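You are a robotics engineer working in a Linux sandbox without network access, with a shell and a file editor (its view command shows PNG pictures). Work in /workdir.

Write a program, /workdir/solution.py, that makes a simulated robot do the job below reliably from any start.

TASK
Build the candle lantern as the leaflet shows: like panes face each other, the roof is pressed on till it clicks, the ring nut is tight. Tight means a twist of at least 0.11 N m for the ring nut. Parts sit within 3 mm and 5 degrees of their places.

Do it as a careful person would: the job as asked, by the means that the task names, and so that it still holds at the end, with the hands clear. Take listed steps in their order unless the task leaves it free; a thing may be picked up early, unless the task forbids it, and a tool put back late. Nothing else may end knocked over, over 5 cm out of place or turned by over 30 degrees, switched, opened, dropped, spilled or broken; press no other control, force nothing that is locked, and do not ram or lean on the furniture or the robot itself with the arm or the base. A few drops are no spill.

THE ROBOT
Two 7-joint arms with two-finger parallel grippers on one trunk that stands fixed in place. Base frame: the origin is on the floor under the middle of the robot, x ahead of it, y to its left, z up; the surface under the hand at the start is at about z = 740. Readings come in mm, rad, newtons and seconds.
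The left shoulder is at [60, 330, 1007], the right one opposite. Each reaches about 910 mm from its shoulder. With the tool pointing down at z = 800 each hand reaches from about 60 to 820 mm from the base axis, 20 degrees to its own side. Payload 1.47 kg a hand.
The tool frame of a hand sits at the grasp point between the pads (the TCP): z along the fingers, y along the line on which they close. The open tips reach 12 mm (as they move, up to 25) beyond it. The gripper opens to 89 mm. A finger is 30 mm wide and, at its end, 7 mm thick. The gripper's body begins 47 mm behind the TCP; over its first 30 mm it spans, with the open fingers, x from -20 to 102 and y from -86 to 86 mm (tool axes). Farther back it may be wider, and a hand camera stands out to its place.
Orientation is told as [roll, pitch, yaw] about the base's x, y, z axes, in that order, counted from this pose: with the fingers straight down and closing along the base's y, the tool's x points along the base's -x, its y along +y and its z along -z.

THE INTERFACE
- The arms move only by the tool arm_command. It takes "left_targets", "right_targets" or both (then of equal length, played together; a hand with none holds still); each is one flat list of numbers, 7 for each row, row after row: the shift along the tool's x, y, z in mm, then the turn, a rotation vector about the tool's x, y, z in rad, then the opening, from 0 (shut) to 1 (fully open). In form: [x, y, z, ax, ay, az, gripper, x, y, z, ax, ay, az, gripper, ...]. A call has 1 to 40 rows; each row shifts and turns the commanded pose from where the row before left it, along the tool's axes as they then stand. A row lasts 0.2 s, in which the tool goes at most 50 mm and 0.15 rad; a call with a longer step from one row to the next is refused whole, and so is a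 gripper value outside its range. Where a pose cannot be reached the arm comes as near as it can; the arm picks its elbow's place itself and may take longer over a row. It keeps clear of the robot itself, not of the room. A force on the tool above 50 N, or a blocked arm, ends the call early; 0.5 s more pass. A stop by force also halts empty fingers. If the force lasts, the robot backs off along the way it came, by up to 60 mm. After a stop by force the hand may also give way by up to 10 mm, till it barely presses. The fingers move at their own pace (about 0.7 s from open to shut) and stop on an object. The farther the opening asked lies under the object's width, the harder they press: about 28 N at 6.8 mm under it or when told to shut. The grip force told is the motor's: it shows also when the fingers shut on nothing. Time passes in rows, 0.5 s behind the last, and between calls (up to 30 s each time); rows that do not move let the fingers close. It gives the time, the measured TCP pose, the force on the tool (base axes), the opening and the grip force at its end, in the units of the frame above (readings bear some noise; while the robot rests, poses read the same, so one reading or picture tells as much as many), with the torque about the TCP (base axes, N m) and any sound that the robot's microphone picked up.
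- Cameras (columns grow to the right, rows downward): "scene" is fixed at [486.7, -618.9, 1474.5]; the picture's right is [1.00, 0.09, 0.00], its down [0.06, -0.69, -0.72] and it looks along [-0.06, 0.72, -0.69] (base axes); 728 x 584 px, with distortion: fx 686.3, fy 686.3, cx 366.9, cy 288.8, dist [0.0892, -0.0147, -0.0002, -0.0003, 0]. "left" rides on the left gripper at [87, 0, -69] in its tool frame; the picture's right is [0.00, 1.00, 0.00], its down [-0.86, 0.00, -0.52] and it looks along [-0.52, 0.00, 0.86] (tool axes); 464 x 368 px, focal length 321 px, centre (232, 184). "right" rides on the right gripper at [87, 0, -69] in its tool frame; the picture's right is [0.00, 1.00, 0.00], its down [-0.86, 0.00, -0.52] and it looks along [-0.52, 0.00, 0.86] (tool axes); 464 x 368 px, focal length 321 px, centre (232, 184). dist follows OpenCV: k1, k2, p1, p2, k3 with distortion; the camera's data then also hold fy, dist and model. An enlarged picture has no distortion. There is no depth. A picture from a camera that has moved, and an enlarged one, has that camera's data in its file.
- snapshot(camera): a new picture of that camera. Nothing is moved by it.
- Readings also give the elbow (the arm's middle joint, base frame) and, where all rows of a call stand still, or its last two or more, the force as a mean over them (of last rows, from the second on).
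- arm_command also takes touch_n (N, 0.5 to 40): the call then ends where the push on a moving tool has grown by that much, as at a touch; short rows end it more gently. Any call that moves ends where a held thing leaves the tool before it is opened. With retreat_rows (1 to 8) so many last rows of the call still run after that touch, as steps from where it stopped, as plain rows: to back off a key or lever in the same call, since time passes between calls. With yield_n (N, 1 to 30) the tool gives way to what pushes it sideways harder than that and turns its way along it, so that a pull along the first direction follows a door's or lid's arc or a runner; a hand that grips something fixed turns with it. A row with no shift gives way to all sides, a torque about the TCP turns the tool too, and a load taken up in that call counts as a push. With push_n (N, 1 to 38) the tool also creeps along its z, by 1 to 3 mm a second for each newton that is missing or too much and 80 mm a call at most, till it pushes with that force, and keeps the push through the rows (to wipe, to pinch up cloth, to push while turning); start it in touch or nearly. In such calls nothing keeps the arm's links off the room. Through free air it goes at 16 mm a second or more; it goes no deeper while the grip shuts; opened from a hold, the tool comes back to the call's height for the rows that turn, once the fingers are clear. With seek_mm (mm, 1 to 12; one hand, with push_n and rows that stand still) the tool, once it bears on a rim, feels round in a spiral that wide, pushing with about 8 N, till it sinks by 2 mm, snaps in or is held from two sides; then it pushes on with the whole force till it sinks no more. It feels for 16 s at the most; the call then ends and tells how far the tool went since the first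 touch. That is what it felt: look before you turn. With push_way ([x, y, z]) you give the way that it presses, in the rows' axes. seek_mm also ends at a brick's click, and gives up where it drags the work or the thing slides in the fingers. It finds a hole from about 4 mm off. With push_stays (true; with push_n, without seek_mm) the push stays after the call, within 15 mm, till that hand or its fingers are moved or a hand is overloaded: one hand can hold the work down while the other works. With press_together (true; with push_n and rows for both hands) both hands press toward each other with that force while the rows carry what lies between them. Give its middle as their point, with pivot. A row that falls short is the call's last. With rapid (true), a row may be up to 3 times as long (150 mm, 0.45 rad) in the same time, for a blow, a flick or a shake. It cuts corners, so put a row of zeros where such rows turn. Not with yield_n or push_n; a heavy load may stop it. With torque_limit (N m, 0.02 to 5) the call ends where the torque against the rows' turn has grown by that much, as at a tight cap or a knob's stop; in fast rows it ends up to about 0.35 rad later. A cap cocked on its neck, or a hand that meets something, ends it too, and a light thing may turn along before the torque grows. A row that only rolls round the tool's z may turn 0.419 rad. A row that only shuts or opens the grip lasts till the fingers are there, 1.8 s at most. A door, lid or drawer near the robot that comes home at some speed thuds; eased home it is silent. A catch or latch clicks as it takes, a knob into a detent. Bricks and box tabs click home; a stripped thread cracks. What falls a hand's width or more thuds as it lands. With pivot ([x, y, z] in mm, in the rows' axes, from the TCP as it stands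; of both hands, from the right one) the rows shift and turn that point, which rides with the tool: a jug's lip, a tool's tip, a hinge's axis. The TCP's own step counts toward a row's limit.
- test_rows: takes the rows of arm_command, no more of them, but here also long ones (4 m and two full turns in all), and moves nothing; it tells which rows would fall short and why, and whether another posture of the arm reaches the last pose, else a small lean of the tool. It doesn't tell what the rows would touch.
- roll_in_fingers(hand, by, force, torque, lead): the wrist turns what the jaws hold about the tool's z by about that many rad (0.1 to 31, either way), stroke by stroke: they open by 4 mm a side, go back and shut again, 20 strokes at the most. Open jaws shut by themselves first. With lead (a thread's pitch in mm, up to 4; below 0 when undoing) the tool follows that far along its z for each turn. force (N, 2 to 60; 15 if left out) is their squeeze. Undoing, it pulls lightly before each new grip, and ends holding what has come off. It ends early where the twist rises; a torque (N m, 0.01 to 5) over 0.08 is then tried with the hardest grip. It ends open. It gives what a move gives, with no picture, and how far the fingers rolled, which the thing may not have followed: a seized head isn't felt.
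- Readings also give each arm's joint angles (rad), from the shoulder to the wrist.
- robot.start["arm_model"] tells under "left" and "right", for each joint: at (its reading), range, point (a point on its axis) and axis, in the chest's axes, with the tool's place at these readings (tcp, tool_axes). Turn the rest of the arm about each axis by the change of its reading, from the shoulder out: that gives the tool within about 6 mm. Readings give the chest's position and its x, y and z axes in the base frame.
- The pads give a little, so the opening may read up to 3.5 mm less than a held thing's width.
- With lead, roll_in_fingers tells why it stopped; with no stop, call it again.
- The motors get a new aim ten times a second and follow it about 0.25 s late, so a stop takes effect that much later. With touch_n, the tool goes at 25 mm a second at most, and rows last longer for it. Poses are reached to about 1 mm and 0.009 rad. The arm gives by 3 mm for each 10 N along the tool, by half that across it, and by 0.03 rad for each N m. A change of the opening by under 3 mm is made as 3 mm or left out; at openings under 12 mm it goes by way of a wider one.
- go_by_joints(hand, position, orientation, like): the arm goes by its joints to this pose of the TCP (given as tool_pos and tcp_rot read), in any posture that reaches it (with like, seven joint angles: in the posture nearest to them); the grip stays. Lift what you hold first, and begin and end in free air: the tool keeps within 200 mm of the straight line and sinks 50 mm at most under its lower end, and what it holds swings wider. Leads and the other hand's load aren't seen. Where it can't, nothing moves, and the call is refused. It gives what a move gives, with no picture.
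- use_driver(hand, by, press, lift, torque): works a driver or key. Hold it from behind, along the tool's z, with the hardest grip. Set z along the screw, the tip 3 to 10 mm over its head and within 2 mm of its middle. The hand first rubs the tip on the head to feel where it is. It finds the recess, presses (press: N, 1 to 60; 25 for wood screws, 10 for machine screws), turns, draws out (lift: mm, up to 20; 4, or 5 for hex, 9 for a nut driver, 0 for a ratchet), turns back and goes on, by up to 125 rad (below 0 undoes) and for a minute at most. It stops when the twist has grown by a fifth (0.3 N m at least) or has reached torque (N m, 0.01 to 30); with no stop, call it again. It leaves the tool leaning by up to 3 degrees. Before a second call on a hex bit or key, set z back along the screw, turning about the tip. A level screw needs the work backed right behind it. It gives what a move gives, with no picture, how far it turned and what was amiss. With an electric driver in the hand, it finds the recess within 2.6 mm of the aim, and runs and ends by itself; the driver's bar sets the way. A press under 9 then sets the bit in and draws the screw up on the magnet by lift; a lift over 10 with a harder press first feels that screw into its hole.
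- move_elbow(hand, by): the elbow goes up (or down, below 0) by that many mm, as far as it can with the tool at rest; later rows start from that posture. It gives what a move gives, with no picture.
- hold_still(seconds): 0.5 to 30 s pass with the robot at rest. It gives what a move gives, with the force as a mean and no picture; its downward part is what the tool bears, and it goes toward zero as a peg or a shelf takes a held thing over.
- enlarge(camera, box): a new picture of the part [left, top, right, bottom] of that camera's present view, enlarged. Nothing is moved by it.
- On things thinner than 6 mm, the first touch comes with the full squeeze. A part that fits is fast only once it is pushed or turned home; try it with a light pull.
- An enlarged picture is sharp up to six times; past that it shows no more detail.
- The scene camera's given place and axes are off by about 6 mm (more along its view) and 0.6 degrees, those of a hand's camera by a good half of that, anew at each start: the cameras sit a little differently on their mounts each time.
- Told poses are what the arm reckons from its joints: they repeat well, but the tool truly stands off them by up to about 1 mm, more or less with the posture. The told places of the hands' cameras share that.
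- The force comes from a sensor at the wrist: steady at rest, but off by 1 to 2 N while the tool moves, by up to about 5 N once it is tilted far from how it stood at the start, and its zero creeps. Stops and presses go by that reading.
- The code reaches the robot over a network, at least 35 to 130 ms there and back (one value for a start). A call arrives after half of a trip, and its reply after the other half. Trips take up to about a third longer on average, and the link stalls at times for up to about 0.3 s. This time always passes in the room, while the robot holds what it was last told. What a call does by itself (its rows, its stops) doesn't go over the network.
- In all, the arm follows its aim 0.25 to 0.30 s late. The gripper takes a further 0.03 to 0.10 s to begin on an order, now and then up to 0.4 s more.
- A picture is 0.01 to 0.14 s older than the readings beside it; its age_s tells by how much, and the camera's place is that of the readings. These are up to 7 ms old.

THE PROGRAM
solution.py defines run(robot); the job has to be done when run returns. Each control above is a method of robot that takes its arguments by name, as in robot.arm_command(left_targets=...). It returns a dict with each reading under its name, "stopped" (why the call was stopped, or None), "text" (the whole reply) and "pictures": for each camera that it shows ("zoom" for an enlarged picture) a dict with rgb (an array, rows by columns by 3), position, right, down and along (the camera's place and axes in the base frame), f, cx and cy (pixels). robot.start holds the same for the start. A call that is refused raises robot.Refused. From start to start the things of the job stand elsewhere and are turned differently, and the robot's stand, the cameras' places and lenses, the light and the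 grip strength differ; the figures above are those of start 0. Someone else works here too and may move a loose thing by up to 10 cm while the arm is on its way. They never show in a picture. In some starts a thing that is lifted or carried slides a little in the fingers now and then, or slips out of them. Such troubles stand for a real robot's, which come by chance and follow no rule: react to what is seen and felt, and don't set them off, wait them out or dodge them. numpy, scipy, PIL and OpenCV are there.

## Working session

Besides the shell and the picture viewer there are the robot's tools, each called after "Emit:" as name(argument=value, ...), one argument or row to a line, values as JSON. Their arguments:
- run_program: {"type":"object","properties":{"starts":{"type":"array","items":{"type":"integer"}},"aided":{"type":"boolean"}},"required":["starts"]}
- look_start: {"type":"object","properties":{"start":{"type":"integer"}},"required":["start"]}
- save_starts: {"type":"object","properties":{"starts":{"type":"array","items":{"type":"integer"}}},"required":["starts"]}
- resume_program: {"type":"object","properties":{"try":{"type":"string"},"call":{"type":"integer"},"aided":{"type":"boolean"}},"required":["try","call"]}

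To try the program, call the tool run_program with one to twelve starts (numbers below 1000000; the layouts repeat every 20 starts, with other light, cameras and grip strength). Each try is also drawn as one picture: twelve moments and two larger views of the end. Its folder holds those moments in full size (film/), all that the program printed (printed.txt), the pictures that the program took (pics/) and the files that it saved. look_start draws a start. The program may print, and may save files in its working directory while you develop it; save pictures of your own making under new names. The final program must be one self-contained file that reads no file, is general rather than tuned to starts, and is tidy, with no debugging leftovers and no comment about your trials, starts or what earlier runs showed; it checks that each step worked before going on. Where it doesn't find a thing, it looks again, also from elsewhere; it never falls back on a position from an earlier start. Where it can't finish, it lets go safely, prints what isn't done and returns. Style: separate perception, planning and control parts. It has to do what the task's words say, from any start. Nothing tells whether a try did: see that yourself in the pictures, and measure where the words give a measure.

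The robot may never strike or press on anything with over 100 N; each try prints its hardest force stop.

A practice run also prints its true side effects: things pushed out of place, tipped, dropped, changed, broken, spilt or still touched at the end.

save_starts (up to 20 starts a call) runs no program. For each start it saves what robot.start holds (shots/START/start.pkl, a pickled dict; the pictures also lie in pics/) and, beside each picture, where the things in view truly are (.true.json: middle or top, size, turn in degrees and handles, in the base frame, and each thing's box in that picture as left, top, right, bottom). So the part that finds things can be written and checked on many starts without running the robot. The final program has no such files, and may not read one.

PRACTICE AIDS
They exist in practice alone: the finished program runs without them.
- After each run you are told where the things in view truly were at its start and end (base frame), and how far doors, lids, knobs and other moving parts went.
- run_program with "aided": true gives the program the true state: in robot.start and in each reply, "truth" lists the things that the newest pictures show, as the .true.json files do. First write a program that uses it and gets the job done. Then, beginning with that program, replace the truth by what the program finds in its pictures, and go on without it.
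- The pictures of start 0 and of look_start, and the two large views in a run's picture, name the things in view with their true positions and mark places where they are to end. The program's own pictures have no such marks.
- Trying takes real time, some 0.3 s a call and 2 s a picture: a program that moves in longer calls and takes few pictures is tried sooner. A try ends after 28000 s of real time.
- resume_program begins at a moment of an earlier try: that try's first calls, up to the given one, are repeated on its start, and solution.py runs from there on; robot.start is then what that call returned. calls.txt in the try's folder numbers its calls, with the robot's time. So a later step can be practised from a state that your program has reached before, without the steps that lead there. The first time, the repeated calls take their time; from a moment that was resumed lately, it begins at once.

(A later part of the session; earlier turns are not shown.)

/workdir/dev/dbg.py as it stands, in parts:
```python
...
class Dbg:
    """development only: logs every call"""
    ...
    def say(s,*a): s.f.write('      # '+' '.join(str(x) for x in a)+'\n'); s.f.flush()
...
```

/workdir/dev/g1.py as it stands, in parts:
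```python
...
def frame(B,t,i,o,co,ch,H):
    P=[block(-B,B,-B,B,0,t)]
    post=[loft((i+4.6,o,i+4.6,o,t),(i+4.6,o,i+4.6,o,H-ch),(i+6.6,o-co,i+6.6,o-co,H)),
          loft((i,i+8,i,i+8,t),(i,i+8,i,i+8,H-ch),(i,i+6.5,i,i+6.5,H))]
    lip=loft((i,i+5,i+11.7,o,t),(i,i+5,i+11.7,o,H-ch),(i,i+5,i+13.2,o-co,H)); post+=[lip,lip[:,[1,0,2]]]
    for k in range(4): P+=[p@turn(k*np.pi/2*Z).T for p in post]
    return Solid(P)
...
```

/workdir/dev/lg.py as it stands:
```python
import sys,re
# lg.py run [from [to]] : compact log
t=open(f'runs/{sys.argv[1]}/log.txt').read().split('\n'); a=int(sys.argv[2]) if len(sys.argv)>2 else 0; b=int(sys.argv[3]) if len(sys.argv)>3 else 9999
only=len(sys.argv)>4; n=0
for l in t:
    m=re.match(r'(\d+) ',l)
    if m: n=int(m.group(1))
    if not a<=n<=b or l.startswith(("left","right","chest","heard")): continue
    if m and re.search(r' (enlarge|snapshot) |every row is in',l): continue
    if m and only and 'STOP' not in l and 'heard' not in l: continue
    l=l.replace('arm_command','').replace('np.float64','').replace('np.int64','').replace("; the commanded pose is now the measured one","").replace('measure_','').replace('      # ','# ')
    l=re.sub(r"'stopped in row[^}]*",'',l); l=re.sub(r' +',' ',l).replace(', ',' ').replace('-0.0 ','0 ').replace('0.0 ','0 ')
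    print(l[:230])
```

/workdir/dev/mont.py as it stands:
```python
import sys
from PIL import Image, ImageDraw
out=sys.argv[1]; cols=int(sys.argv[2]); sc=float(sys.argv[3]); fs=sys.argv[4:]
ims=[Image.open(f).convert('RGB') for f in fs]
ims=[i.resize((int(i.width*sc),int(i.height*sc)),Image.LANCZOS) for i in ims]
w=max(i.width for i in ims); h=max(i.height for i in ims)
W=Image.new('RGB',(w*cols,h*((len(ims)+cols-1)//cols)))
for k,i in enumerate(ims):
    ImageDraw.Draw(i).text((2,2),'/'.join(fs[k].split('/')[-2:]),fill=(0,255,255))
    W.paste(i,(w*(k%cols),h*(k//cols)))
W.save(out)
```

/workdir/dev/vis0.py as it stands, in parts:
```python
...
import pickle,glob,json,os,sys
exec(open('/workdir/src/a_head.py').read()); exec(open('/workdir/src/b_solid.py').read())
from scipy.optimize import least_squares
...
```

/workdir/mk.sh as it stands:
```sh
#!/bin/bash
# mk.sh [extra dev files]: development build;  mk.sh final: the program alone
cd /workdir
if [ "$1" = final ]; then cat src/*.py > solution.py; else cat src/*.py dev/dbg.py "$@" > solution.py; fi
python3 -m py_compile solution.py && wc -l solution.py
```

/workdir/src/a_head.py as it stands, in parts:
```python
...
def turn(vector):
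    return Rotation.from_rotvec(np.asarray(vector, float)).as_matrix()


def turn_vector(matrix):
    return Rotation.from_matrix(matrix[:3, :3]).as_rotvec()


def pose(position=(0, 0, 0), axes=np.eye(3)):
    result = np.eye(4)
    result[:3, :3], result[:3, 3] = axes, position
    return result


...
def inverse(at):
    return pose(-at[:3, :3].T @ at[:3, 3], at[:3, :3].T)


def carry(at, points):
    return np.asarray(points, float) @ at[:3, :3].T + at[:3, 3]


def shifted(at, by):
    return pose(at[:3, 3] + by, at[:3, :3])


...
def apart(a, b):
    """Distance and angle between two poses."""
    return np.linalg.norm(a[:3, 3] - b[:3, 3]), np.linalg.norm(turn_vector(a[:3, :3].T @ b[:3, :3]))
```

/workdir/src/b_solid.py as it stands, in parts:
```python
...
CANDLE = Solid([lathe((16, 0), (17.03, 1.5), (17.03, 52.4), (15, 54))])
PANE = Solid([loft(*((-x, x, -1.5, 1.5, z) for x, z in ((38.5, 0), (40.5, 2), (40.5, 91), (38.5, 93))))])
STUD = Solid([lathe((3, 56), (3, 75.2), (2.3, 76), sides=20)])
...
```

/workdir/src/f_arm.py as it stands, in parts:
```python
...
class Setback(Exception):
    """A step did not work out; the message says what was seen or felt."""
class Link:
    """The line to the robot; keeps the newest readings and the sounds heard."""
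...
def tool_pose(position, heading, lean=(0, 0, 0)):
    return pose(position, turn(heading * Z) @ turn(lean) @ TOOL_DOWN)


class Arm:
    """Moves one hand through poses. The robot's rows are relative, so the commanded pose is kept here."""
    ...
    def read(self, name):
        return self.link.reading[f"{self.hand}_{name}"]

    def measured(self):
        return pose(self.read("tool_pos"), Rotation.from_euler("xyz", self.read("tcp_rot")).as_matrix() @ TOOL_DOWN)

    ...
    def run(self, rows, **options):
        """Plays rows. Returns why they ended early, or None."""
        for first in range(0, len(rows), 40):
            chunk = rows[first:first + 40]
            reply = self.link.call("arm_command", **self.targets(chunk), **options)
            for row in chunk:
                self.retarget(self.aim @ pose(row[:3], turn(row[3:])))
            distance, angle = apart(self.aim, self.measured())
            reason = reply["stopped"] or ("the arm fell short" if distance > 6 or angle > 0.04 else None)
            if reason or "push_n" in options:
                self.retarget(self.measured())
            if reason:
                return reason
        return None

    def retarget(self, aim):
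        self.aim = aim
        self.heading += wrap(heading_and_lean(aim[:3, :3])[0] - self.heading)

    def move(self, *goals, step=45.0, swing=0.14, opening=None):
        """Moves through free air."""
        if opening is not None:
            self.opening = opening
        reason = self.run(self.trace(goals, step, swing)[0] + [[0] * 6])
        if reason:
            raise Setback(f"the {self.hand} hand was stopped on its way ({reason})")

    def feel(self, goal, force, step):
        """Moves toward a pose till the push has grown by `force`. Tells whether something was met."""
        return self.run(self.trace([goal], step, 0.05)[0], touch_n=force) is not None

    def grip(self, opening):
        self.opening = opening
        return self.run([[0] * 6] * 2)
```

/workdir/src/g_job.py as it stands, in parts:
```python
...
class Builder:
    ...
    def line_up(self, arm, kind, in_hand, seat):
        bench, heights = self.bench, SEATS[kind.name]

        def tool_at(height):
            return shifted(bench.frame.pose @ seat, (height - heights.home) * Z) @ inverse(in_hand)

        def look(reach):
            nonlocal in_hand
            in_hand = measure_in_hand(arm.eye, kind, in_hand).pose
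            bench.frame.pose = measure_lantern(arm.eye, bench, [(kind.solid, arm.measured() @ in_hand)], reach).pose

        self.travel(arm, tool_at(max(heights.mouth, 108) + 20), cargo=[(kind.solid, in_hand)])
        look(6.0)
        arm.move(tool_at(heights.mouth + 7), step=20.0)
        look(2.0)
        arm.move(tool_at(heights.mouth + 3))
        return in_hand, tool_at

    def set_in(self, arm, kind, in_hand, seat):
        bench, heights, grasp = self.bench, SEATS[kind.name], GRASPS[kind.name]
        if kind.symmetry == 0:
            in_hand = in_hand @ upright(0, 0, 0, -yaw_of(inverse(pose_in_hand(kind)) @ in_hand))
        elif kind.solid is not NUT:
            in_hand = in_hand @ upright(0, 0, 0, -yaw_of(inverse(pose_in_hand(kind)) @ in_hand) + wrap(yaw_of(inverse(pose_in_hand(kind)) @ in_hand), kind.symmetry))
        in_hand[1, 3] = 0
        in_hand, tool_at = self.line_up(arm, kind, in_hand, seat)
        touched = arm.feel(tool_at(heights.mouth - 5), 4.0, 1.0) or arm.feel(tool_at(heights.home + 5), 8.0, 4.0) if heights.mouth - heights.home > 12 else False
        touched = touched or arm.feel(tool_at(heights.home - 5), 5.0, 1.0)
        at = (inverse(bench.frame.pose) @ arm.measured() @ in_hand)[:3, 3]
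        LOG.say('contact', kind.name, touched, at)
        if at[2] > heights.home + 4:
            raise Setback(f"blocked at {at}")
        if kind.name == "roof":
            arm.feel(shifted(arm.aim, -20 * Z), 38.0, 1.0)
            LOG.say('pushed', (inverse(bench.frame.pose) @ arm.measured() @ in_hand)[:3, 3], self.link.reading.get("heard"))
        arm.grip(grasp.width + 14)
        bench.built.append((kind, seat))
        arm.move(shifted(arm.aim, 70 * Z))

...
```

```bash
cd /workdir && python3 dev/lg.py 008_start0 25 40 | cut -c1-150; python3 dev/lg.py 008_start4 29 40 | cut -c1-150; python3 dev/lg.py 008_start1 150 158| cut -c1-200;  python3 dev/lg.py 008_start6 150 158| cut -c1-200; grep -h "contact\|in_hand" runs/008_start[16]/log.txt | cut -c8-80
```

```text
25 33.5 Lx15 [386.8 95.5 857.4] [-0.002 0.002 0.522] F[0.2 0.2 0.2] T[-0.03 0.03 -0.01] w58.0/0 q7 -1.998
# fit on_table brass q0.99 n175 d[-0.08 0.05 0.07] r[ 0. 0. -0.] at[387.21 95.5 740.07] yaw-0.0
27 34.5 Lx2 [387.4 94.6 822.4] [-0.002 0.002 0.524] F[0.1 0.2 0.0] T[-0.04 0.01 -0.01] w58.0/0.1 q7 -1.998
28 36.9 {'touch_n': 5.0} Lx9 [387.3 94.7 777.6] [-0.002 0.002 0.524] F[0.1 0.2 -0.1] T[-0.04 0.02 -0.01] w58.0/0.1 q7 -1.998
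29 38.3 Lx2 [387.3 94.7 777.6] [-0.002 0.002 0.524] F[0.4 0 0.3] T[-0.04 0.02 0.0] w40.4/22.9 q7 -1.998
30 41.2 Lx12 [506.6 10.1 905.6] [-0.002 0.004 0.579] F[0 0.3 -0.4] T[-0.05 0 -0.01] w40.4/23.6 q7 -1.937
# fit in_hand brass q0.99 n150 d[-0.13 0.04 -0.17] r[-0. -0.22 -0. ] at[507.07 10.42 868.24] yaw33.3
# fit lantern dark q0.90 n276 d[-0.78 -0.07 -0.29] r[-0. 0. -0.53] at[505.97 10.7 739.71] yaw32.9
33 43.4 Lx7 [505.2 10.6 796.0] [-0.005 0.009 0.574] F[0.8 0.1 -0.1] T[0 0.09 -0.01] w40.4/23.9 q7 -1.958
# fit in_hand brass q1.00 n151 d[ 0.13 0. -0.34] r[0. 0.31 0. ] at[505.33 10.56 758.98] yaw32.9
# fit lantern dark q0.99 n287 d[ 0.71 0.84 -0.37] r[0. 0. 0.03] at[506.68 11.53 739.34] yaw32.9
36 44.6 Lx2 [506.9 10.5 791.9] [-0.004 0.007 0.574] F[0.2 0.2 -0.2] T[-0.03 0.03 -0.01] w40.4/23.5 q7 -1.957
37 46.8 {'touch_n': 5.0} Lx14 [506.4 10.5 787.0] [-0.004 0.007 0.574] F[0 0.3 -0.3] T[-0.05 0.01 -0.01] w40.4/23.6 q7 -1.955 STOP stopped in row 8 (le
# contact cup True [-0.72 -0.82 10.65]
# ['File "solution.py" line 1152 in run' 'File "solution.py" line 1146 in build' 'File "solution.py" line 1089 in set_in'] <run_path>.Setback: blocked

29 40.4 Rx2 [530 -113.1 776.9] [-0.002 -0.002 -0.524] F[-0.1 0.1 0.2] T[-0.01 -0.01 0.01] w40.0/25.3 q7 -2.327
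30 43.6 Rx13 [454.1 31.3 905.1] [-0.002 0 -0.414] F[0.2 -0.2 -0.1] T[0.02 0.04 0.01] w40.0/24.7 q7 -2.037
# fit in_hand brass q0.90 n146 d[-0.85 0.04 -0.35] r[-0. -0.05 -0. ] at[454.68 31.02 868.45] yaw-23.6
# fit lantern dark q0.77 n260 d[ 0.47 -0.6 -0.07] r[ 0. 0. -0.98] at[454. 30.37 739.93] yaw65.6
33 45.9 Rx7 [454.0 30.5 795.2] [-0.005 0 -0.423] F[0.1 0.2 -0.1] T[-0.03 0.01 0.02] w40.0/24.6 q7 -2.072
# fit in_hand brass q1.00 n146 d[-0.06 -0.01 -0.1 ] r[ 0. 0.33 -0. ] at[454.39 30.19 758.65] yaw-24.1
# fit lantern dark q0.90 n269 d[ 0.71 -0.48 -0.34] r[ 0. 0. -0.08] at[454.71 29.89 739.59] yaw65.5
36 47.1 Rx2 [455.1 30.5 790.5] [-0.003 -0.009 -0.429] F[0.3 0 -0.1] T[0 0.05 0.01] w40.0/25.1 q7 -2.058
37 49.3 {'touch_n': 5.0} Rx14 [454.7 30.4 787.0] [-0.003 -0.009 -0.431] F[-0.3 0 0.3] T[-0.03 0 0.01] w40.0/25.0 q7 -2.058 STOP stopped in row 8 (righ
# contact cup True [ 0.37 -0.64 10.86]
# ['File "solution.py" line 1152 in run' 'File "solution.py" line 1146 in build' 'File "solution.py" line 1089 in set_in'] <run_path>.Setback: blocked

# fit lantern dark q0.99 n93 d[-0.24 0.04 -0.3 ] r[0. 0. 0.] at[ 434.68 -138.88 739.05] yaw21.6
151 225.4 Rx2 [434.4 -138.8 908.9] [0.005 -0.005 -1.192] F[0.1 0.1 -1.3] T[-0.02 0.02 0.0] w44.0/22.5 q7 -0.766
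152 228.4 {'touch_n': 5.0} Rx16 [434.5 -138.8 900.9] [0.004 -0.005 -1.192] F[0 -0.3 0.6] T[0.02 0.05 -0.01] w44.0/22.8 q7 -0.764 STOP stopped in row 12 (right hand): the force on the tool changed by a
# contact roof True [ 0.13 0.18 102.43]
153 233.1 {'touch_n': 38.0} Rx20 [434.8 -138.6 897.6] [0.002 -0.005 -1.192] F[-9.2 -11.3 34.8] T[-0.23 0.41 0.02] w44.0/23.3 q7 -0.766 {'heard': 'snap'}
# pushed [ 0.37 0.25 99.13] snap
154 235.2 Rx2 [434.6 -138.9 897.6] [0.002 -0.005 -1.192] F[-0.3 0 0.1] T[0.01 -0.06 0.0] w58.0/0.1 q7 -0.768
155 236.5 Rx3 [434.2 -139.4 950.9] [0.002 -0.004 -1.192] F[-0.2 -0.2 0.0] T[0.03 -0.03 0.0] w58.0/0.2 q7 -0.801
# ['File "solution.py" line 1146 in build' 'File "solution.py" line 1095 in set_in' 'File "solution.py" line 960 in move'] <run_path>.Setback: the right hand was stopped on its way (the arm fell short

150 209.4 Rx2 [438.8 -32.8 908.6] [0.003 0 -0.162] F[-0.2 0.2 -1.3] T[-0.01 -0.02 0.0] w43.9/24.1 q7 -2.306
151 212.1 {'touch_n': 5.0} Rx16 [439.7 -32.6 902.1] [0.003 0 -0.162] F[1.2 -0.6 -0.1] T[0 -0.04 0.0] w43.9/23.8 q7 -2.304 STOP stopped in row 10 (right hand): the force on the tool changed by as much 
# contact roof True [ 0.34 1.76 103.6 ]
152 216.7 {'touch_n': 38.0} Rx20 [441.2 -33.0 897.4] [0.005 -0.01 -0.166] F[-4.3 -8.3 24.4] T[-0.32 0.09 0.01] w43.9/24.4 q7 -2.297 {'heard': 'snap'}
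# pushed [ 0.32 -0.38 98.92] snap
153 219.3 Rx2 [441.0 -33.1 897.4] [0.003 -0.01 -0.166] F[-0.1 0 0.0] T[0.01 -0.01 0.0] w58.0/0.1 q7 -2.295
154 220.5 Rx3 [439.1 -32.5 952.6] [-0.002 -0.003 -0.16] F[-0.1 -0.1 -0.2] T[0.03 -0.01 0.0] w58.0/0.1 q7 -2.306
# ['File "solution.py" line 1146 in build' 'File "solution.py" line 1095 in set_in' 'File "solution.py" line 960 in move'] <run_path>.Setback: the right hand was stopped on its way (the arm fell short

 fit measure_in_hand brass q1.00 n144 d[-0.83  0.01  0.52] r[-0.   -0.02 
 fit measure_in_hand brass q1.00 n146 d[ 0.17  0.01 -0.27] r[-0.    0.12 
 contact cup True [-0.21 -0.54 10.37]
 fit measure_in_hand pale q0.95 n135 d[-0.19 -0.07  0.05] r[ 0.   -0.05  
 fit measure_in_hand pale q0.95 n133 d[ 0.41 -0.02 -0.19] r[ 0.   -0.31  
 contact candle True [-0.18  1.18  9.29]
 fit measure_in_hand orange q0.99 n75 d[-0.02  0.36 -2.25] r[-0.   -0.01 
 fit measure_in_hand orange q0.95 n75 d[-0.01  0.08  0.03] r[ 0. -0.  0.]
 contact orange pane True [-0.97 46.78 14.91]
 fit measure_in_hand orange q1.00 n75 d[-0.02 -0.14 -1.7 ] r[ 0.   -0.01 
 fit measure_in_hand orange q1.00 n75 d[ 0.03 -0.04  0.34] r[ 0.    0.01 
 contact orange pane True [  0.03 -46.21  13.8 ]
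 fit measure_in_hand green q0.84 n76 d[-0.   -0.03 -0.27] r[-0.   -0.01 -
 fit measure_in_hand green q0.78 n76 d[ 0.01 -0.01  0.19] r[ 0. -0. -0.] 
 contact green pane True [-45.37  -0.81  13.08]
 fit measure_in_hand green q0.64 n76 d[-0.03 -0.08 -2.01] r[ 0.   -0.01 -
 fit measure_in_hand green q0.71 n76 d[ 0.02 -0.12 -0.34] r[ 0.    0.01 -
 contact green pane True [46.29  0.31 14.87]
 fit measure_in_hand dark q0.84 n224 d[0.28 0.02 0.15] r[-0.    0.28 -0. 
 fit measure_in_hand dark q0.83 n224 d[ 0.02  0.01 -0.02] r[-0.    0.01 -
 contact roof True [  0.13   0.18 102.43]
 fit measure_in_hand brass q0.97 n151 d[-0.08  0.02  0.14] r[-0.   -0.39 
 fit measure_in_hand brass q0.97 n151 d[-0.85 -0.    1.42] r[-0.    0.25 
 contact cup True [-0.92 -0.03  5.45]
 fit measure_in_hand pale q0.96 n128 d[-0.21 -0.09 -0.18] r[0. 0. 0.] at[
 fit measure_in_hand pale q0.94 n127 d[ 0.36  0.   -0.18] r[ 0.   -0.29 -
 contact candle True [ 0.53 -0.53  8.96]
 fit measure_in_hand orange q0.99 n75 d[-0.02  0.03 -2.12] r[-0.   -0.01 
 fit measure_in_hand orange q1.00 n76 d[ 0.02 -0.    0.31] r[-0.  0.  0.]
 contact orange pane True [45.53  0.2  13.76]
 fit measure_in_hand orange q0.84 n77 d[-0.04 -0.16 -2.09] r[-0.   -0.02 
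 fit measure_in_hand orange q0.96 n76 d[ 0.   -0.03 -0.47] r[-0. -0. -0.]
 contact orange pane True [-46.34   0.55  14.62]
 fit measure_in_hand green q0.72 n76 d[-0.05 -0.03 -2.2 ] r[-0.   -0.02 -
 fit measure_in_hand green q0.67 n76 d[-0.03 -0.04 -0.43] r[ 0.   -0.01 -
 contact green pane True [-0.22 45.91 14.55]
 fit measure_in_hand green q0.86 n76 d[-0.04  0.01 -1.84] r[-0.   -0.02  
 fit measure_in_hand green q0.69 n77 d[-0.04  0.01 -0.73] r[-0.   -0.02  
 contact green pane True [ -0.04 -45.96  15.08]
 fit measure_in_hand dark q0.84 n222 d[-0.17 -0.06  0.14] r[ 0.    0.23 -
 fit measure_in_hand dark q0.83 n223 d[-0.05 -0.03 -0.  ] r[0.   0.05 0. 
 contact roof True [  0.34   1.76 103.6 ]
```

```bash
cd /workdir && cat > dev/e5.py <<'E'
def run(robot):
    link=Link(Dbg(robot)); a=Arm(link,'left'); g=tool_pose((450,60,930),0.5); a.move(g)
    def err(goal):
        m=a.measured(); return ' '.join(f'{v:.1f}' for v in m[:3,3]-goal[:3,3])+'|'+' '.join(f'{v*1e3:.0f}' for v in turn_vector(m[:3,:3]@goal[:3,:3].T))
    for name,d in (('x',X),('y',Y),('z',-Z)):
        o=[]
        for k in list(range(9))+list(range(7,-1,-1)):
            a.move(shifted(g,d*.3*k)); o.append(f'{.3*k:.1f}: '+err(g))
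        print(name,'; '.join(o))
    o=[]
    for k in range(10):
        a.move(pose(g[:3,3],turn(.002*k*Y)@g[:3,:3])); o.append(err(g))
    print('ry','; '.join(o))
    o=[]
    for d in (X,-X,Y,-Y,Z,-Z,X,X,Z,Z):
        a.move(shifted(g,d*8)); a.move(g); o.append(err(g))
    print('dirs','; '.join(o))
E
./mk.sh dev/e5.py
```

```text
1221 solution.py
```

Emit:
run_program(
  starts=[0],
  aided=true,
)

```text
start 0: the program ran to its end; ended at 80 s after 82 calls; force stops 0; side effects: none; picture: runs/009_start0/film.png
truly, at the start (base frame, mm): lantern frame middle [506.0, 11.0, 794.0], turned 123.0 degrees; votive cup middle [387.0, 96.0, 754.0], turned -173.0 degrees; votive candle middle [357.0, 21.0, 767.0], turned 155.0 degrees; orange glass pane middle [474.0, 288.0, 792.0], turned 0.0 degrees; green glass pane middle [474.0, 184.0, 792.0], turned 0.0 degrees; orange glass pane middle [474.0, 236.0, 792.0], turned 0.0 degrees; green glass pane middle [474.0, 132.0, 792.0], turned 0.0 degrees; copper cowl middle [334.0, -99.0, 746.0], turned 159.0 degrees; lantern roof middle [455.0, -146.0, 778.0], turned 173.0 degrees; ring nut middle [303.0, -190.0, 748.0], turned -139.0 degrees; leaflet middle [771.0, -38.0, 873.0], turned -73.0 degrees
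truly, at the end (base frame, mm): lantern frame middle [506.0, 11.0, 794.0], turned 123.0 degrees; votive cup middle [387.0, 96.0, 754.0], turned -173.0 degrees; votive candle middle [357.0, 21.0, 767.0], turned 155.0 degrees; orange glass pane middle [474.0, 288.0, 792.0], turned 0.0 degrees; green glass pane middle [474.0, 184.0, 792.0], turned 0.0 degrees; orange glass pane middle [474.0, 236.0, 792.0], turned 0.0 degrees; green glass pane middle [474.0, 132.0, 792.0], turned 0.0 degrees; copper cowl middle [334.0, -99.0, 746.0], turned 159.0 degrees; lantern roof middle [455.0, -146.0, 778.0], turned 173.0 degrees; ring nut middle [303.0, -190.0, 748.0], turned -139.0 degrees; leaflet middle [771.0, -38.0, 873.0], turned -73.0 degrees
x 0.0: -0.3 -0.2 0.3|3 -2 -1; 0.3: 0.6 0.1 0.4|3 -2 -1; 0.6: 0.5 0.1 0.4|3 -2 -1; 0.9: 0.5 0.1 0.4|3 -2 -1; 1.2: 1.6 -0.3 0.1|3 -2 -1; 1.5: 1.6 -0.3 0.1|3 -2 -1; 1.8: 1.6 -0.3 0.1|3 -2 -1; 2.1: 2.4 -0.1 0.2|3 -2 -1; 2.4: 2.4 -0.1 0.2|3 -2 -1; 2.1: 2.4 -0.1 0.2|3 -2 -1; 1.8: 2.4 -0.1 0.2|3 -2 -1; 1.5: 1.5 -0.3 0.4|3 -2 -1; 1.2: 1.6 -0.2 0.3|3 -2 -1; 0.9: 1.6 -0.2 0.3|3 -2 -1; 0.6: 0.6 -0.2 0.3|3 -2 -1; 0.3: 0.7 -0.2 0.2|3 -2 -1; 0.0: 0.7 -0.2 0.3|3 -2 -1
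y 0.0: 0.7 -0.2 0.2|3 -2 -1; 0.3: 0.7 -0.2 0.2|3 -2 -1; 0.6: 0.7 -0.2 0.2|3 -2 -1; 0.9: -0.4 0.8 0.3|3 -2 -1; 1.2: -0.3 0.8 0.2|3 -2 -1; 1.5: -0.3 0.8 0.3|3 -2 -1; 1.8: -0.6 1.7 0.3|3 -2 -1; 2.1: -0.6 1.6 0.4|3 -2 -1; 2.4: -0.6 1.6 0.4|3 -2 -1; 2.1: -0.6 1.6 0.4|3 -2 -1; 1.8: -0.6 1.6 0.4|3 -2 -1; 1.5: -0.6 1.6 0.3|3 -2 -1; 1.2: -0.5 0.7 0.4|3 -2 -1; 0.9: -0.5 0.8 0.4|3 -2 -1; 0.6: -0.5 0.7 0.4|3 -2 -1; 0.3: 0.5 -0.4 0.3|3 -2 -1; 0.0: 0.5 -0.4 0.4|3 -2 -1
z 0.0: 0.5 -0.4 0.4|3 -2 -1; 0.3: 0.5 -0.4 0.4|3 -2 -1; 0.6: 0.3 -0.2 -0.9|3 -2 -1; 0.9: 0.4 -0.3 -0.7|3 -2 -1; 1.2: 0.4 -0.3 -0.7|3 -2 -1; 1.5: 0.4 -0.3 -0.7|3 -2 -1; 1.8: 0.5 -0.3 -1.8|3 -2 -1; 2.1: 0.6 -0.3 -1.7|3 -2 -1; 2.4: 0.6 -0.3 -1.7|3 -2 -1; 2.1: 0.6 -0.3 -1.7|3 -2 -1; 1.8: 0.6 -0.3 -1.7|3 -2 -1; 1.5: 0.6 -0.3 -1.7|3 -2 -1; 1.2: 0.3 -0.3 -0.3|3 -2 -1; 0.9: 0.3 -0.3 -0.5|3 -2 -1; 0.6: 0.3 -0.3 -0.4|3 -2 -1; 0.3: 0.3 -0.3 -0.4|3 -2 -1; 0.0: 0.6 -0.4 0.4|3 -2 -1
ry 0.6 -0.4 0.3|3 -2 -1; 0.6 -0.4 0.3|3 -2 -1; 0.7 -0.4 0.2|2 7 -1; 0.7 -0.4 0.3|3 5 -1; 0.7 -0.4 0.3|3 5 -1; 0.7 -0.4 0.3|3 5 -1; 0.7 -0.4 0.3|3 5 -1; -0.2 -0.5 0.3|2 15 -1; -0.3 -0.5 0.4|2 15 -1; -0.3 -0.5 0.4|2 15 -1
dirs 0.6 -0.4 0.3|3 1 -3; 0.0 -0.5 0.1|3 1 -3; -0.1 -0.9 0.2|3 1 -3; -0.2 -0.1 -0.2|3 1 -3; 0.2 -0.3 0.7|3 1 -3; 0.4 -0.2 0.7|2 1 -3; 0.1 -0.7 0.3|3 1 -3; -0.1 0.2 0.3|2 1 -3; -0.1 -0.1 0.1|3 1 -3; 0.4 -0.3 0.5|3 1 -3
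```

```bash
cd /workdir && cat > dev/ed.py <<'E'
def sub(f,a,b):
    f='/workdir/'+f; s=open(f).read(); assert s.count(a)==1,(f,s.count(a),a); open(f,'w').write(s.replace(a,b))
def between(f,a,b,new):
    f='/workdir/'+f; s=open(f).read(); i=s.index(a); j=s.index(b,i) if b else len(s); open(f,'w').write(s[:i]+new+s[j:])
E
python3 - <<'E'
exec(open('/workdir/dev/ed.py').read())
sub('src/b_solid.py','((38.5, 0), (40.5, 2), (40.5, 91), (38.5, 93))','((38.5, 0), (40.5, 4), (40.5, 91), (38.5, 93))')
between('src/f_arm.py','            distance, angle = apart(self.aim, self.measured())','    def retarget','''            reason = reply["stopped"] or ("the arm fell short" if "short by" in reply["text"] else None)
            if reason:
                self.retarget(self.measured())
                return reason
        return None

''')
sub('src/f_arm.py','    def feel','''    def pinpoint(self, goal, point):
        """Brings a point of the tool over its place in the goal.

        The arm steps by whole millimetres from where it stands, so it comes in anew till it happens to end close.
        """
        self.move(goal)
        for attempt in range(8):
            if np.linalg.norm((carry(self.measured(), point) - carry(goal, point))[:2]) < 0.3 + 0.025 * attempt:
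                break
            self.move(shifted(goal, turn(2.4 * attempt * Z) @ (4.5, 0, 3.5)) @ pose(axes=turn(0.03 * Z)), goal)

    def feel''')
sub('src/g_job.py','        arm.move(tool_at(heights.mouth + 3))\n','        arm.pinpoint(tool_at(heights.mouth + 3), in_hand[:3, 3])\n')
between('src/g_job.py','        if at[2] > heights.home + 4:','        bench.built.append','''        if at[2] > heights.home + 2.2 and kind.name != "roof":
            arm.feel(tool_at(heights.home - 8), 14.0, 1.0)
            at = (inverse(bench.frame.pose) @ arm.measured() @ in_hand)[:3, 3]
            LOG.say('CONTACT2', kind.name, at)
        if at[2] > heights.home + 4:
            raise Setback(f"blocked at {at}")
        if kind.name == "roof":
            self.link.sounds.clear()
            while not self.link.sounds and arm.read("contact_force")[2] < 40:
                arm.move(shifted(arm.aim, -3 * Z), step=1.5)
            LOG.say('pushed', (inverse(bench.frame.pose) @ arm.measured() @ in_hand)[:3, 3], self.link.sounds, arm.read("contact_force"))
            arm.move(arm.measured(), step=5.0)
        arm.grip(grasp.width + 14)
''')
E
./mk.sh
```

```text
1220 solution.py
```

Emit:
run_program(
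  starts=[0,1,4,6],
  aided=true,
)

```text
start 0: the program ran to its end; ended at 268 s after 208 calls; force stops 0; side effects: lantern roof is still touched; picture: runs/010_start0/film.png
truly, at the start (base frame, mm): lantern frame middle [506.0, 11.0, 794.0], turned 123.0 degrees; votive cup middle [387.0, 96.0, 754.0], turned -173.0 degrees; votive candle middle [357.0, 21.0, 767.0], turned 155.0 degrees; orange glass pane middle [474.0, 288.0, 792.0], turned 0.0 degrees; green glass pane middle [474.0, 184.0, 792.0], turned 0.0 degrees; orange glass pane middle [474.0, 236.0, 792.0], turned 0.0 degrees; green glass pane middle [474.0, 132.0, 792.0], turned 0.0 degrees; copper cowl middle [334.0, -99.0, 746.0], turned 159.0 degrees; lantern roof middle [455.0, -146.0, 778.0], turned 173.0 degrees; ring nut middle [303.0, -190.0, 748.0], turned -139.0 degrees; leaflet middle [771.0, -38.0, 873.0], turned -73.0 degrees
truly, at the end (base frame, mm): lantern frame middle [505.0, 10.0, 794.0], turned 122.0 degrees; orange glass pane middle [529.0, -29.0, 798.0], turned 33.0 degrees; green glass pane middle [466.0, -14.0, 798.0], turned -58.0 degrees; copper cowl middle [334.0, -99.0, 746.0], turned 159.0 degrees; lantern roof middle [505.0, 10.0, 885.0], turned 119.0 degrees; ring nut middle [303.0, -190.0, 748.0], turned -139.0 degrees; leaflet middle [771.0, -38.0, 873.0], turned -73.0 degrees
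205 ['File "solution.py", line 1168, in run', 'File "solution.py", line 1162, in build', 'File "solution.py", line 1102, in set_in'] <run_path>.Setback: blocked at [ -0.2    0.24 108.73]

start 1: the program ran to its end; ended at 394 s after 269 calls; force stops 0; side effects: lantern nut is still touched; picture: runs/010_start1/film.png
truly, at the start (base frame, mm): lantern frame middle [435.0, -139.0, 794.0], turned 112.0 degrees; votive cup middle [336.0, 177.0, 754.0], turned -31.0 degrees; votive candle middle [321.0, 78.0, 767.0], turned -43.0 degrees; orange glass pane middle [424.0, 188.0, 792.0], turned 0.0 degrees; green glass pane middle [424.0, 84.0, 792.0], turned 0.0 degrees; orange glass pane middle [424.0, 136.0, 792.0], turned 0.0 degrees; green glass pane middle [424.0, 32.0, 792.0], turned 0.0 degrees; copper cowl middle [292.0, -8.0, 746.0], turned 16.0 degrees; lantern roof middle [280.0, -227.0, 778.0], turned 4.0 degrees; ring nut middle [445.0, -314.0, 748.0], turned -160.0 degrees; leaflet middle [673.0, -64.0, 873.0], turned -96.0 degrees
truly, at the end (base frame, mm): lantern frame middle [434.0, -141.0, 794.0], turned 111.0 degrees; orange glass pane middle [478.0, -125.0, 799.0], turned -68.0 degrees; green glass pane middle [451.0, -184.0, 798.0], turned -159.0 degrees; orange glass pane middle [391.0, -159.0, 799.0], turned -69.0 degrees; copper cowl middle [435.0, -141.0, 902.0], turned -53.0 degrees; lantern roof middle [435.0, -141.0, 878.0], turned -69.0 degrees; ring nut middle [435.0, -141.0, 936.0], turned 19.0 degrees; leaflet middle [673.0, -64.0, 873.0], turned -96.0 degrees

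start 4: the program ran to its end; ended at 232 s after 175 calls; force stops 0; side effects: none; picture: runs/010_start4/film.png
truly, at the start (base frame, mm): lantern frame middle [455.0, 30.0, 794.0], turned 66.0 degrees; votive cup middle [530.0, -114.0, 754.0], turned -38.0 degrees; votive candle middle [295.0, 150.0, 767.0], turned 75.0 degrees; orange glass pane middle [474.0, 288.0, 792.0], turned 0.0 degrees; green glass pane middle [474.0, 184.0, 792.0], turned 0.0 degrees; orange glass pane middle [474.0, 236.0, 792.0], turned 0.0 degrees; green glass pane middle [474.0, 132.0, 792.0], turned 0.0 degrees; copper cowl middle [433.0, -282.0, 746.0], turned -3.0 degrees; lantern roof middle [349.0, -155.0, 778.0], turned 70.0 degrees; ring nut middle [331.0, 19.0, 748.0], turned -32.0 degrees
truly, at the end (base frame, mm): lantern frame middle [455.0, 29.0, 794.0], turned 66.0 degrees; votive cup middle [455.0, 29.0, 760.0], turned -46.0 degrees; votive candle middle [455.0, 28.0, 776.0], turned 52.0 degrees; orange glass pane middle [474.0, 70.0, 798.0], turned -24.0 degrees; green glass pane middle [474.0, 184.0, 792.0], turned 0.0 degrees; orange glass pane middle [436.0, -14.0, 798.0], turned -24.0 degrees; green glass pane middle [413.0, 48.0, 798.0], turned -114.0 degrees; copper cowl middle [433.0, -282.0, 746.0], turned -3.0 degrees; lantern roof middle [349.0, -155.0, 778.0], turned 70.0 degrees; ring nut middle [331.0, 19.0, 748.0], turned -32.0 degrees; leaflet middle [741.0, 53.0, 873.0], turned -90.0 degrees
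172 ['File "solution.py", line 1051, in take', 'File "solution.py", line 1000, in travel', 'File "solution.py", line 958, in move'] <run_path>.Setback: the right hand was stopped on its way (the arm fell short)

start 6: the program ran to its end; ended at 124 s after 91 calls; force stops 0; side effects: lantern pane is still touched; picture: runs/010_start6/film.png
truly, at the start (base frame, mm): lantern frame middle [443.0, -34.0, 794.0], turned 170.0 degrees; votive cup middle [339.0, 108.0, 754.0], turned -108.0 degrees; votive candle middle [391.0, 295.0, 767.0], turned -77.0 degrees; orange glass pane middle [424.0, 238.0, 792.0], turned 0.0 degrees; green glass pane middle [424.0, 134.0, 792.0], turned 0.0 degrees; orange glass pane middle [424.0, 186.0, 792.0], turned 0.0 degrees; green glass pane middle [424.0, 82.0, 792.0], turned 0.0 degrees; copper cowl middle [368.0, -379.0, 746.0], turned -91.0 degrees; lantern roof middle [462.0, -247.0, 778.0], turned 12.0 degrees; ring nut middle [237.0, 160.0, 748.0], turned 178.0 degrees; leaflet middle [730.0, 1.0, 873.0], turned -102.0 degrees
truly, at the end (base frame, mm): lantern frame middle [443.0, -33.0, 794.0], turned 170.0 degrees; votive cup middle [443.0, -33.0, 760.0], turned -119.0 degrees; votive candle middle [444.0, -34.0, 776.0], turned 2.0 degrees; orange glass pane middle [424.0, 238.0, 792.0], turned 0.0 degrees; orange glass pane middle [451.0, 12.0, 799.0], turned -9.0 degrees; green glass pane middle [424.0, 82.0, 792.0], turned 0.0 degrees; copper cowl middle [368.0, -379.0, 746.0], turned -91.0 degrees; lantern roof middle [462.0, -247.0, 778.0], turned 12.0 degrees; ring nut middle [237.0, 160.0, 748.0], turned 178.0 degrees; leaflet middle [730.0, 1.0, 873.0], turned -102.0 degrees
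88 ['File "solution.py", line 1168, in run', 'File "solution.py", line 1162, in build', 'File "solution.py", line 1102, in set_in'] <run_path>.Setback: blocked at [46.24  0.05 22.29]
```

```bash
cd /workdir && python3 dev/lg.py 010_start0 192 206 | cut -c1-130; python3 dev/lg.py 010_start6 75 90 | cut -c1-130;  python3 dev/lg.py 010_start4 166 173 | cut -c1-260; python3 dev/lg.py 010_start1 238 270 | cut -c1-170; grep -hi "contact\|pushed" runs/010_start*/log.txt | cut -c8-70 | paste - - -
```

```text
# fit lantern dark q0.99 n90 d[-0.71 0.66 -0.45] r[-0. 0. 0.1] at[504.85 9.83 738.95] yaw32.3
193 255.5 Lx2 [506.4 11.0 915.5] [0.003 -0.004 0.559] F[0 0 -0.9] T[0 0 -0.01] w43.9/23.1 q7 -1.969
# fit in_hand dark q0.34 n225 d[-1.07 -0. 0.84] r[-0. -0.4 0. ] at[505.94 10.97 852.79] yaw32.1
# fit lantern dark q0.97 n94 d[ 0.13 -0.19 -0.29] r[-0. 0. 0.02] at[504.98 9.65 738.67] yaw32.3
196 256.6 Lx2 [504.9 10.1 911.6] [0.003 -0.004 0.559] F[0.2 0 -0.8] T[0.01 0.03 -0.01] w43.9/24.2 q7 -1.965
197 257.8 Lx3 [505.0 10.7 912.7] [0.005 0.004 0.562] F[0.2 0 -1.1] T[0 0.03 -0.02] w43.9/22.9 q7 -1.969
198 259.0 Lx3 [505.2 11.2 911.5] [0.004 0.004 0.562] F[0.1 0 -1.2] T[0 0.01 -0.02] w43.9/23.5 q7 -1.969
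199 260.1 Lx3 [504.8 10.8 912.5] [0.004 0.002 0.565] F[0.2 -0.1 -1.2] T[0.02 0.02 -0.02] w43.9/23.0 q7 -1.963
200 261.3 Lx3 [505.2 10.8 911.6] [0.004 0.002 0.558] F[0.1 0.1 -1.2] T[0 0.01 -0.02] w43.9/22.8 q7 -1.969
201 262.5 Lx3 [504.7 10.4 911.9] [0.002 0.002 0.563] F[0.1 -0.1 -1.3] T[0.02 0.01 -0.02] w43.9/23.4 q7 -1.963
202 263.6 Lx3 [504.8 10.5 912.5] [0.002 0.002 0.56] F[0 0 -1.1] T[-0.01 -0.01 -0.01] w43.9/23.7 q7 -1.967
203 264.8 Lx3 [505.3 10.3 912.0] [0.003 0.002 0.562] F[0.2 -0.1 -1.2] T[0.01 0.02 -0.02] w43.9/23.4 q7 -1.963
204 266.0 Lx3 [505.0 10.6 911.6] [0.003 0 0.562] F[0.1 -0.1 -1.2] T[0.01 0 -0.02] w43.9/23.0 q7 -1.963
205 267.6 {'touch_n': 5.0} Lx16 [505.3 10 910.1] [0.002 0 0.566] F[0.9 -0.5 -0.2] T[-0.04 0 0.11] w43.9/22.8 q7 -1.96 STOP stopped
# contact roof True [ -0.2 0.24 108.73]
# ['File "solution.py" line 1168 in run' 'File "solution.py" line 1162 in build' 'File "solution.py" line 1102 in set_in'] <run_pa
# fit lantern dark q0.89 n324 d[-0.4 -0.01 -0.58] r[0. 0. 0.03] at[442.97 -34.18 739.42] yaw80.3
76 106.3 Lx2 [450.5 11.6 944.3] [0.003 0.005 -0.162] F[0 0 -0.7] T[-0.01 0.01 0.0] w2.9/24.6 q7 -2.796
# fit in_hand orange q0.80 n76 d[ 0.01 -0.07 -1.43] r[ 0. -0. -0.] at[450.57 11.51 855.66] yaw-9.5
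# fit lantern dark q0.87 n337 d[-0.13 -0.01 0.05] r[0. 0. 0.02] at[442.83 -34.19 739.47] yaw80.3
79 107.5 Lx2 [449.9 11.6 938.8] [0.002 0.004 -0.164] F[0.5 -0.2 -1.2] T[-0.06 -0.06 -0.01] w2.9/25.2 q7 -2.798
80 108.7 Lx3 [450.3 10.9 939.3] [0.003 0.005 -0.164] F[0.8 0.4 -1.1] T[-0.02 -0.07 -0.01] w2.9/24.9 q7 -2.798
81 109.9 Lx3 [449.7 11.8 938.4] [0.003 0.005 -0.169] F[0 0.3 -0.8] T[0.01 0.02 0.0] w2.9/25.3 q7 -2.801
82 111.1 Lx3 [450 11.3 939.4] [-0.002 0.005 -0.166] F[0.4 -0.3 -0.7] T[-0.07 -0.09 0.0] w2.9/25.3 q7 -2.798
83 112.3 Lx3 [450 12.2 938.5] [0.004 0.006 -0.164] F[0.2 0.5 -1.0] T[0.03 -0.04 -0.03] w2.9/24.9 q7 -2.794
84 113.5 Lx3 [449.8 11.8 938.4] [-0.002 0.002 -0.164] F[-0.1 0.4 -0.9] T[0.05 -0.02 -0.01] w2.9/25.2 q7 -2.791
85 114.7 Lx3 [450.3 11.2 938.8] [0.003 0.004 -0.168] F[0.7 0.4 -0.7] T[0.01 -0.02 -0.07] w3.1/25.0 q7 -2.793
86 116.8 {'touch_n': 4.0} Lx8 [450.4 11.4 930.7] [0.003 0.004 -0.166] F[0.1 0.2 -0.7] T[-0.01 -0.06 -0.03] w2.9/24.3 q7 -2.8
87 122.1 {'touch_n': 8.0} Lx22 [450.5 11.5 850.2] [0 -0.002 -0.164] F[-0.3 0 0.2] T[0.01 -0.04 0.0] w2.9/25.0 q7 -2.913 STOP stopp
# contact orange pane True [46.09 -0.57 22.09]
88 124.2 {'touch_n': 14.0} Lx19 [450.4 11.4 850.4] [0.003 0.004 -0.164] F[-0.1 0.4 0.3] T[-0.02 -0.04 -0.01] w2.9/24.6 q7 -2.909 S
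# CONTACT2 orange pane [46.24 0.05 22.29]
# ['File "solution.py" line 1168 in run' 'File "solution.py" line 1162 in build' 'File "solution.py" line 1102 in set_in'] <run_pa
166 225.8 Rx17 [337.9 -470.4 1019.1] [0 0.249 -0.604] F[-0.1 0.4 0.4] T[-0.06 -0.03 0.0] w16.8/0.1 q7 -2.211
168 test_rows Lx3 {'left hand would fall short': "row 1 2 3 (row 1: the arm would meet the robot's body; short by 237.0 mm and 0.297 rad; another posture of the arm reaches the last pose)"}
169 test_rows Lx7 {'left hand would fall short': "row 2 3 4 5 6 7 (row 2: the arm would meet the robot's body; short by 81.0 mm and 0.611 rad; another posture of the arm reaches the last pose)"}
172 231.7 Rx21 [469.8 202.5 1019.1] [0.005 0 -0.013] F[0 0.4 0.4] T[-0.05 0.01 -0.01] w88.8/0.1 q7 -2.253 {'right hand out of reach approached as far as the arm can': 'row 17 (row 17: the arm is stretched; short by 12.0 mm and 0.0
# ['File "solution.py" line 1051 in take' 'File "solution.py" line 1000 in travel' 'File "solution.py" line 958 in move'] <run_path>.Setback: the right hand was stopped on its way (the arm fell short)
238 347.7 {'touch_n': 5.0} Rx9 [453.9 -339.0 765.3] [0 0 -1.231] F[0 -0.1 0.3] T[0.02 0 0.0] w38.4/0.1 q7 -1.271
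239 349.6 Rx2 [453.7 -339.1 765.7] [0 0 -1.229] F[-0.9 -0.5 3.2] T[0.04 0.05 0.01] w21.7/27.4 q7 -1.272
240 354.7 Rx22 [399.7 -0.9 989.6] [-0.005 0.916 -1.576] F[0.2 -0.1 -0.4] T[0.04 0 0.01] w21.7/27.2 q7 -1.112
# fit in_hand brass q0.95 n228 d[-0.14 0.13 -0.64] r[-0. -0. 0.] at[399.83 11.75 985.1 ] yaw180.0
242 358.6 Lx15 [400 102.8 1054.8] [-0.909 0.003 -0.003] F[-0.4 -0.6 0.7] T[0.17 -0.01 0.06] w30.1/0.1 q7 -2.951
245 362.6 {'touch_n': 4.0} Lx15 [400.3 47.1 1011.9] [-0.914 -0.001 -0.004] F[-0.1 -0.4 0.6] T[0.15 0.01 0.04] w30.1/0 q7 -2.752
248 364.4 Lx2 [400.1 47.1 1012.2] [-0.918 -0.001 -0.004] F[-0.3 -0.6 1.1] T[0.04 0 0.04] w5.9/27.1 q7 -2.754
249 365.7 Rx2 [399.8 -0.6 989.4] [-0.005 0.918 -1.576] F[0.2 0.1 -0.2] T[0.06 -0.01 0.01] w37.5/0 q7 -1.114
250 367.0 Rx3 [400 -48.3 1025.8] [-0.005 0.918 -1.576] F[0.3 0 0.2] T[0.01 0.01 0.02] w37.5/0.1 q7 -1.087
252 370.8 Rx15 [339.1 -470.4 1019.7] [-0.002 0.248 -0.602] F[0.2 -0.3 0.2] T[0.04 0.03 -0.01] w37.5/0 q7 -2.119
253 378.8 Lx36 [434.8 -141.0 980.0] [0 -0.002 -2.815] F[-0.3 -0.3 0.1] T[0.05 -0.06 0.0] w5.9/27.2 q7 1.344
# fit in_hand brass q0.98 n42 d[-0.53 0.03 -0.89] r[-0. -0.14 -0. ] at[ 434.42 -141.21 936.53] yaw-161.4
# fit lantern dark q0.79 n242 d[ 0.43 -0.02 -0.76] r[-0. 0. 0.03] at[ 436.87 -141.17 739.11] yaw21.5
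256 380.2 Lx2 [435.3 -141.0 965.2] [0 -0.002 -2.817] F[-0.5 -0.4 0.7] T[0.05 -0.09 0.0] w5.9/27.9 q7 1.346
# fit in_hand brass q1.00 n43 d[-0.51 0.01 1.09] r[-0. -0.24 -0. ] at[ 434.27 -141.44 920.65] yaw-161.4
# fit lantern dark q0.78 n249 d[-0.19 -0.05 0.03] r[-0. 0. -0.02] at[ 436.67 -141.23 739.14] yaw21.4
259 381.7 Lx2 [435.6 -141.2 962.2] [-0.005 0.005 -2.815] F[-0.3 -0.5 0.7] T[0.07 -0.04 0.0] w5.9/27.4 q7 1.353
260 383.0 Lx3 [435.7 -141.4 962.3] [-0.004 0.005 -2.812] F[-0.4 0 0.8] T[-0.01 -0.07 0.0] w5.9/27.5 q7 1.356
261 384.3 Lx3 [436.4 -141.2 962.4] [-0.005 0.005 -2.815] F[-0.4 -0.1 0.6] T[0 -0.07 0.0] w5.9/27.2 q7 1.353
262 385.6 Lx3 [435.3 -141.6 962.0] [-0.004 0.005 -2.813] F[-0.3 -0.2 0.5] T[0.02 -0.05 0.0] w5.9/27.1 q7 1.367
263 386.9 Lx3 [436.0 -141.1 962.0] [-0.004 0.005 -2.813] F[-0.4 -0.3 0.5] T[0.04 -0.07 0.0] w5.9/27.4 q7 1.367
264 388.2 Lx3 [435.5 -141.6 962.4] [-0.003 0.005 -2.817] F[-0.5 -0.4 0.1] T[0.06 -0.07 0.0] w5.9/27.4 q7 1.365
265 389.5 Lx3 [435.5 -141.6 962.1] [-0.002 0.007 -2.815] F[-0.7 -0.3 0.5] T[0.05 -0.12 0.0] w5.9/27.4 q7 1.365
266 390.8 Lx3 [435.5 -141.3 962.3] [-0.002 0.007 -2.815] F[-0.1 -0.5 0.8] T[0.08 -0.02 0.0] w5.9/27.7 q7 1.365
267 392.1 Lx3 [435.1 -141.2 962.3] [-0.002 0.007 -2.815] F[-0.4 -0.9 0.4] T[0.13 -0.07 0.0] w5.9/27.2 q7 1.365
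268 394.2 {'touch_n': 3.0} Lx20 [434.9 -141.2 957.8] [-0.003 0.007 -2.815] F[-2.3 1.0 0.4] T[0.01 -0.03 0.0] w5.9/27.4 q7 1.367 STOP stopped in row 7 (left hand): the for
# contact nut True [ -2.3 0.8 174.1] left [[-0.9999778684881222 1.6572484480212947e-12 0.006653009390515232 -0.9763859756430406] [5.941055044237353e-13 0.9999999999999992

 contact cup True [-0.31 -0.53 10.17]	 CONTACT2 cup [-0.25 -1.66  7.27]	 contact candle True [0.03 0.76 9.51]
 contact orange pane True [ 0.24 46.34 15.63]	 CONTACT2 orange pane [ 0.56 45.9  15.63]	 contact orange pane True [ -2.34 -45.54  12.52]
 contact green pane True [-45.52  -0.05  11.49]	 contact green pane True [45.35  0.5  13.06]	 contact roof True [ -0.2    0.24 108.73]
 contact cup True [ 0.32 -0.45 11.79]	 CONTACT2 cup [ 1.08 -1.47  6.99]	 contact candle True [-2.97  0.45 33.8 ]
 CONTACT2 candle [-0.23  0.88  9.3 ]	 contact orange pane True [-45.54  -0.43  13.6 ]	 contact orange pane True [45.32 -0.41 12.59]
 contact green pane True [-1.04 46.27 12.91]	 contact green pane True [  0.57 -45.94  15.33]	 CONTACT2 green pane [  0.65 -45.83  15.33]
 contact roof True [ -0.18   0.54 102.79]	 pushed [ 0.43  0.48 98.89] ['snap'] [-7.6, -7.6, 27.5]	 contact cowl True [ -0.34   0.51 156.29]
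 contact nut True [ -2.3   0.8 174.1] left [[-0.999977868488122	 contact cup True [ 0.84 -0.59 10.68]	 CONTACT2 cup [0.66 0.54 6.58]
 contact candle False [-0.69 -1.16  9.23]	 contact orange pane False [-46.99  -1.27  11.74]	 contact orange pane False [44.29 -1.17 11.26]
 contact green pane True [ 0.45 45.2  13.31]	 contact cup True [-0.29 -0.2   5.16]	 contact candle True [ 0.01 -0.87  9.4 ]
 contact orange pane True [46.09 -0.57 22.09]	 CONTACT2 orange pane [46.24  0.05 22.29]	
```

```bash
cd /workdir && python3 dev/mont.py view/a.png 4 1 $(ls runs/010_start0/fit* | tail -5 | head -4) $(ls runs/010_start6/fit* | tail -4 | sed -n '1p;3p') $(ls runs/010_start1/fit* | tail -6) $(ls runs/010_start1/pics/*.png | tail -10 | sed -n '2p;3p;4p;5p')
```

```text
(no output)
```

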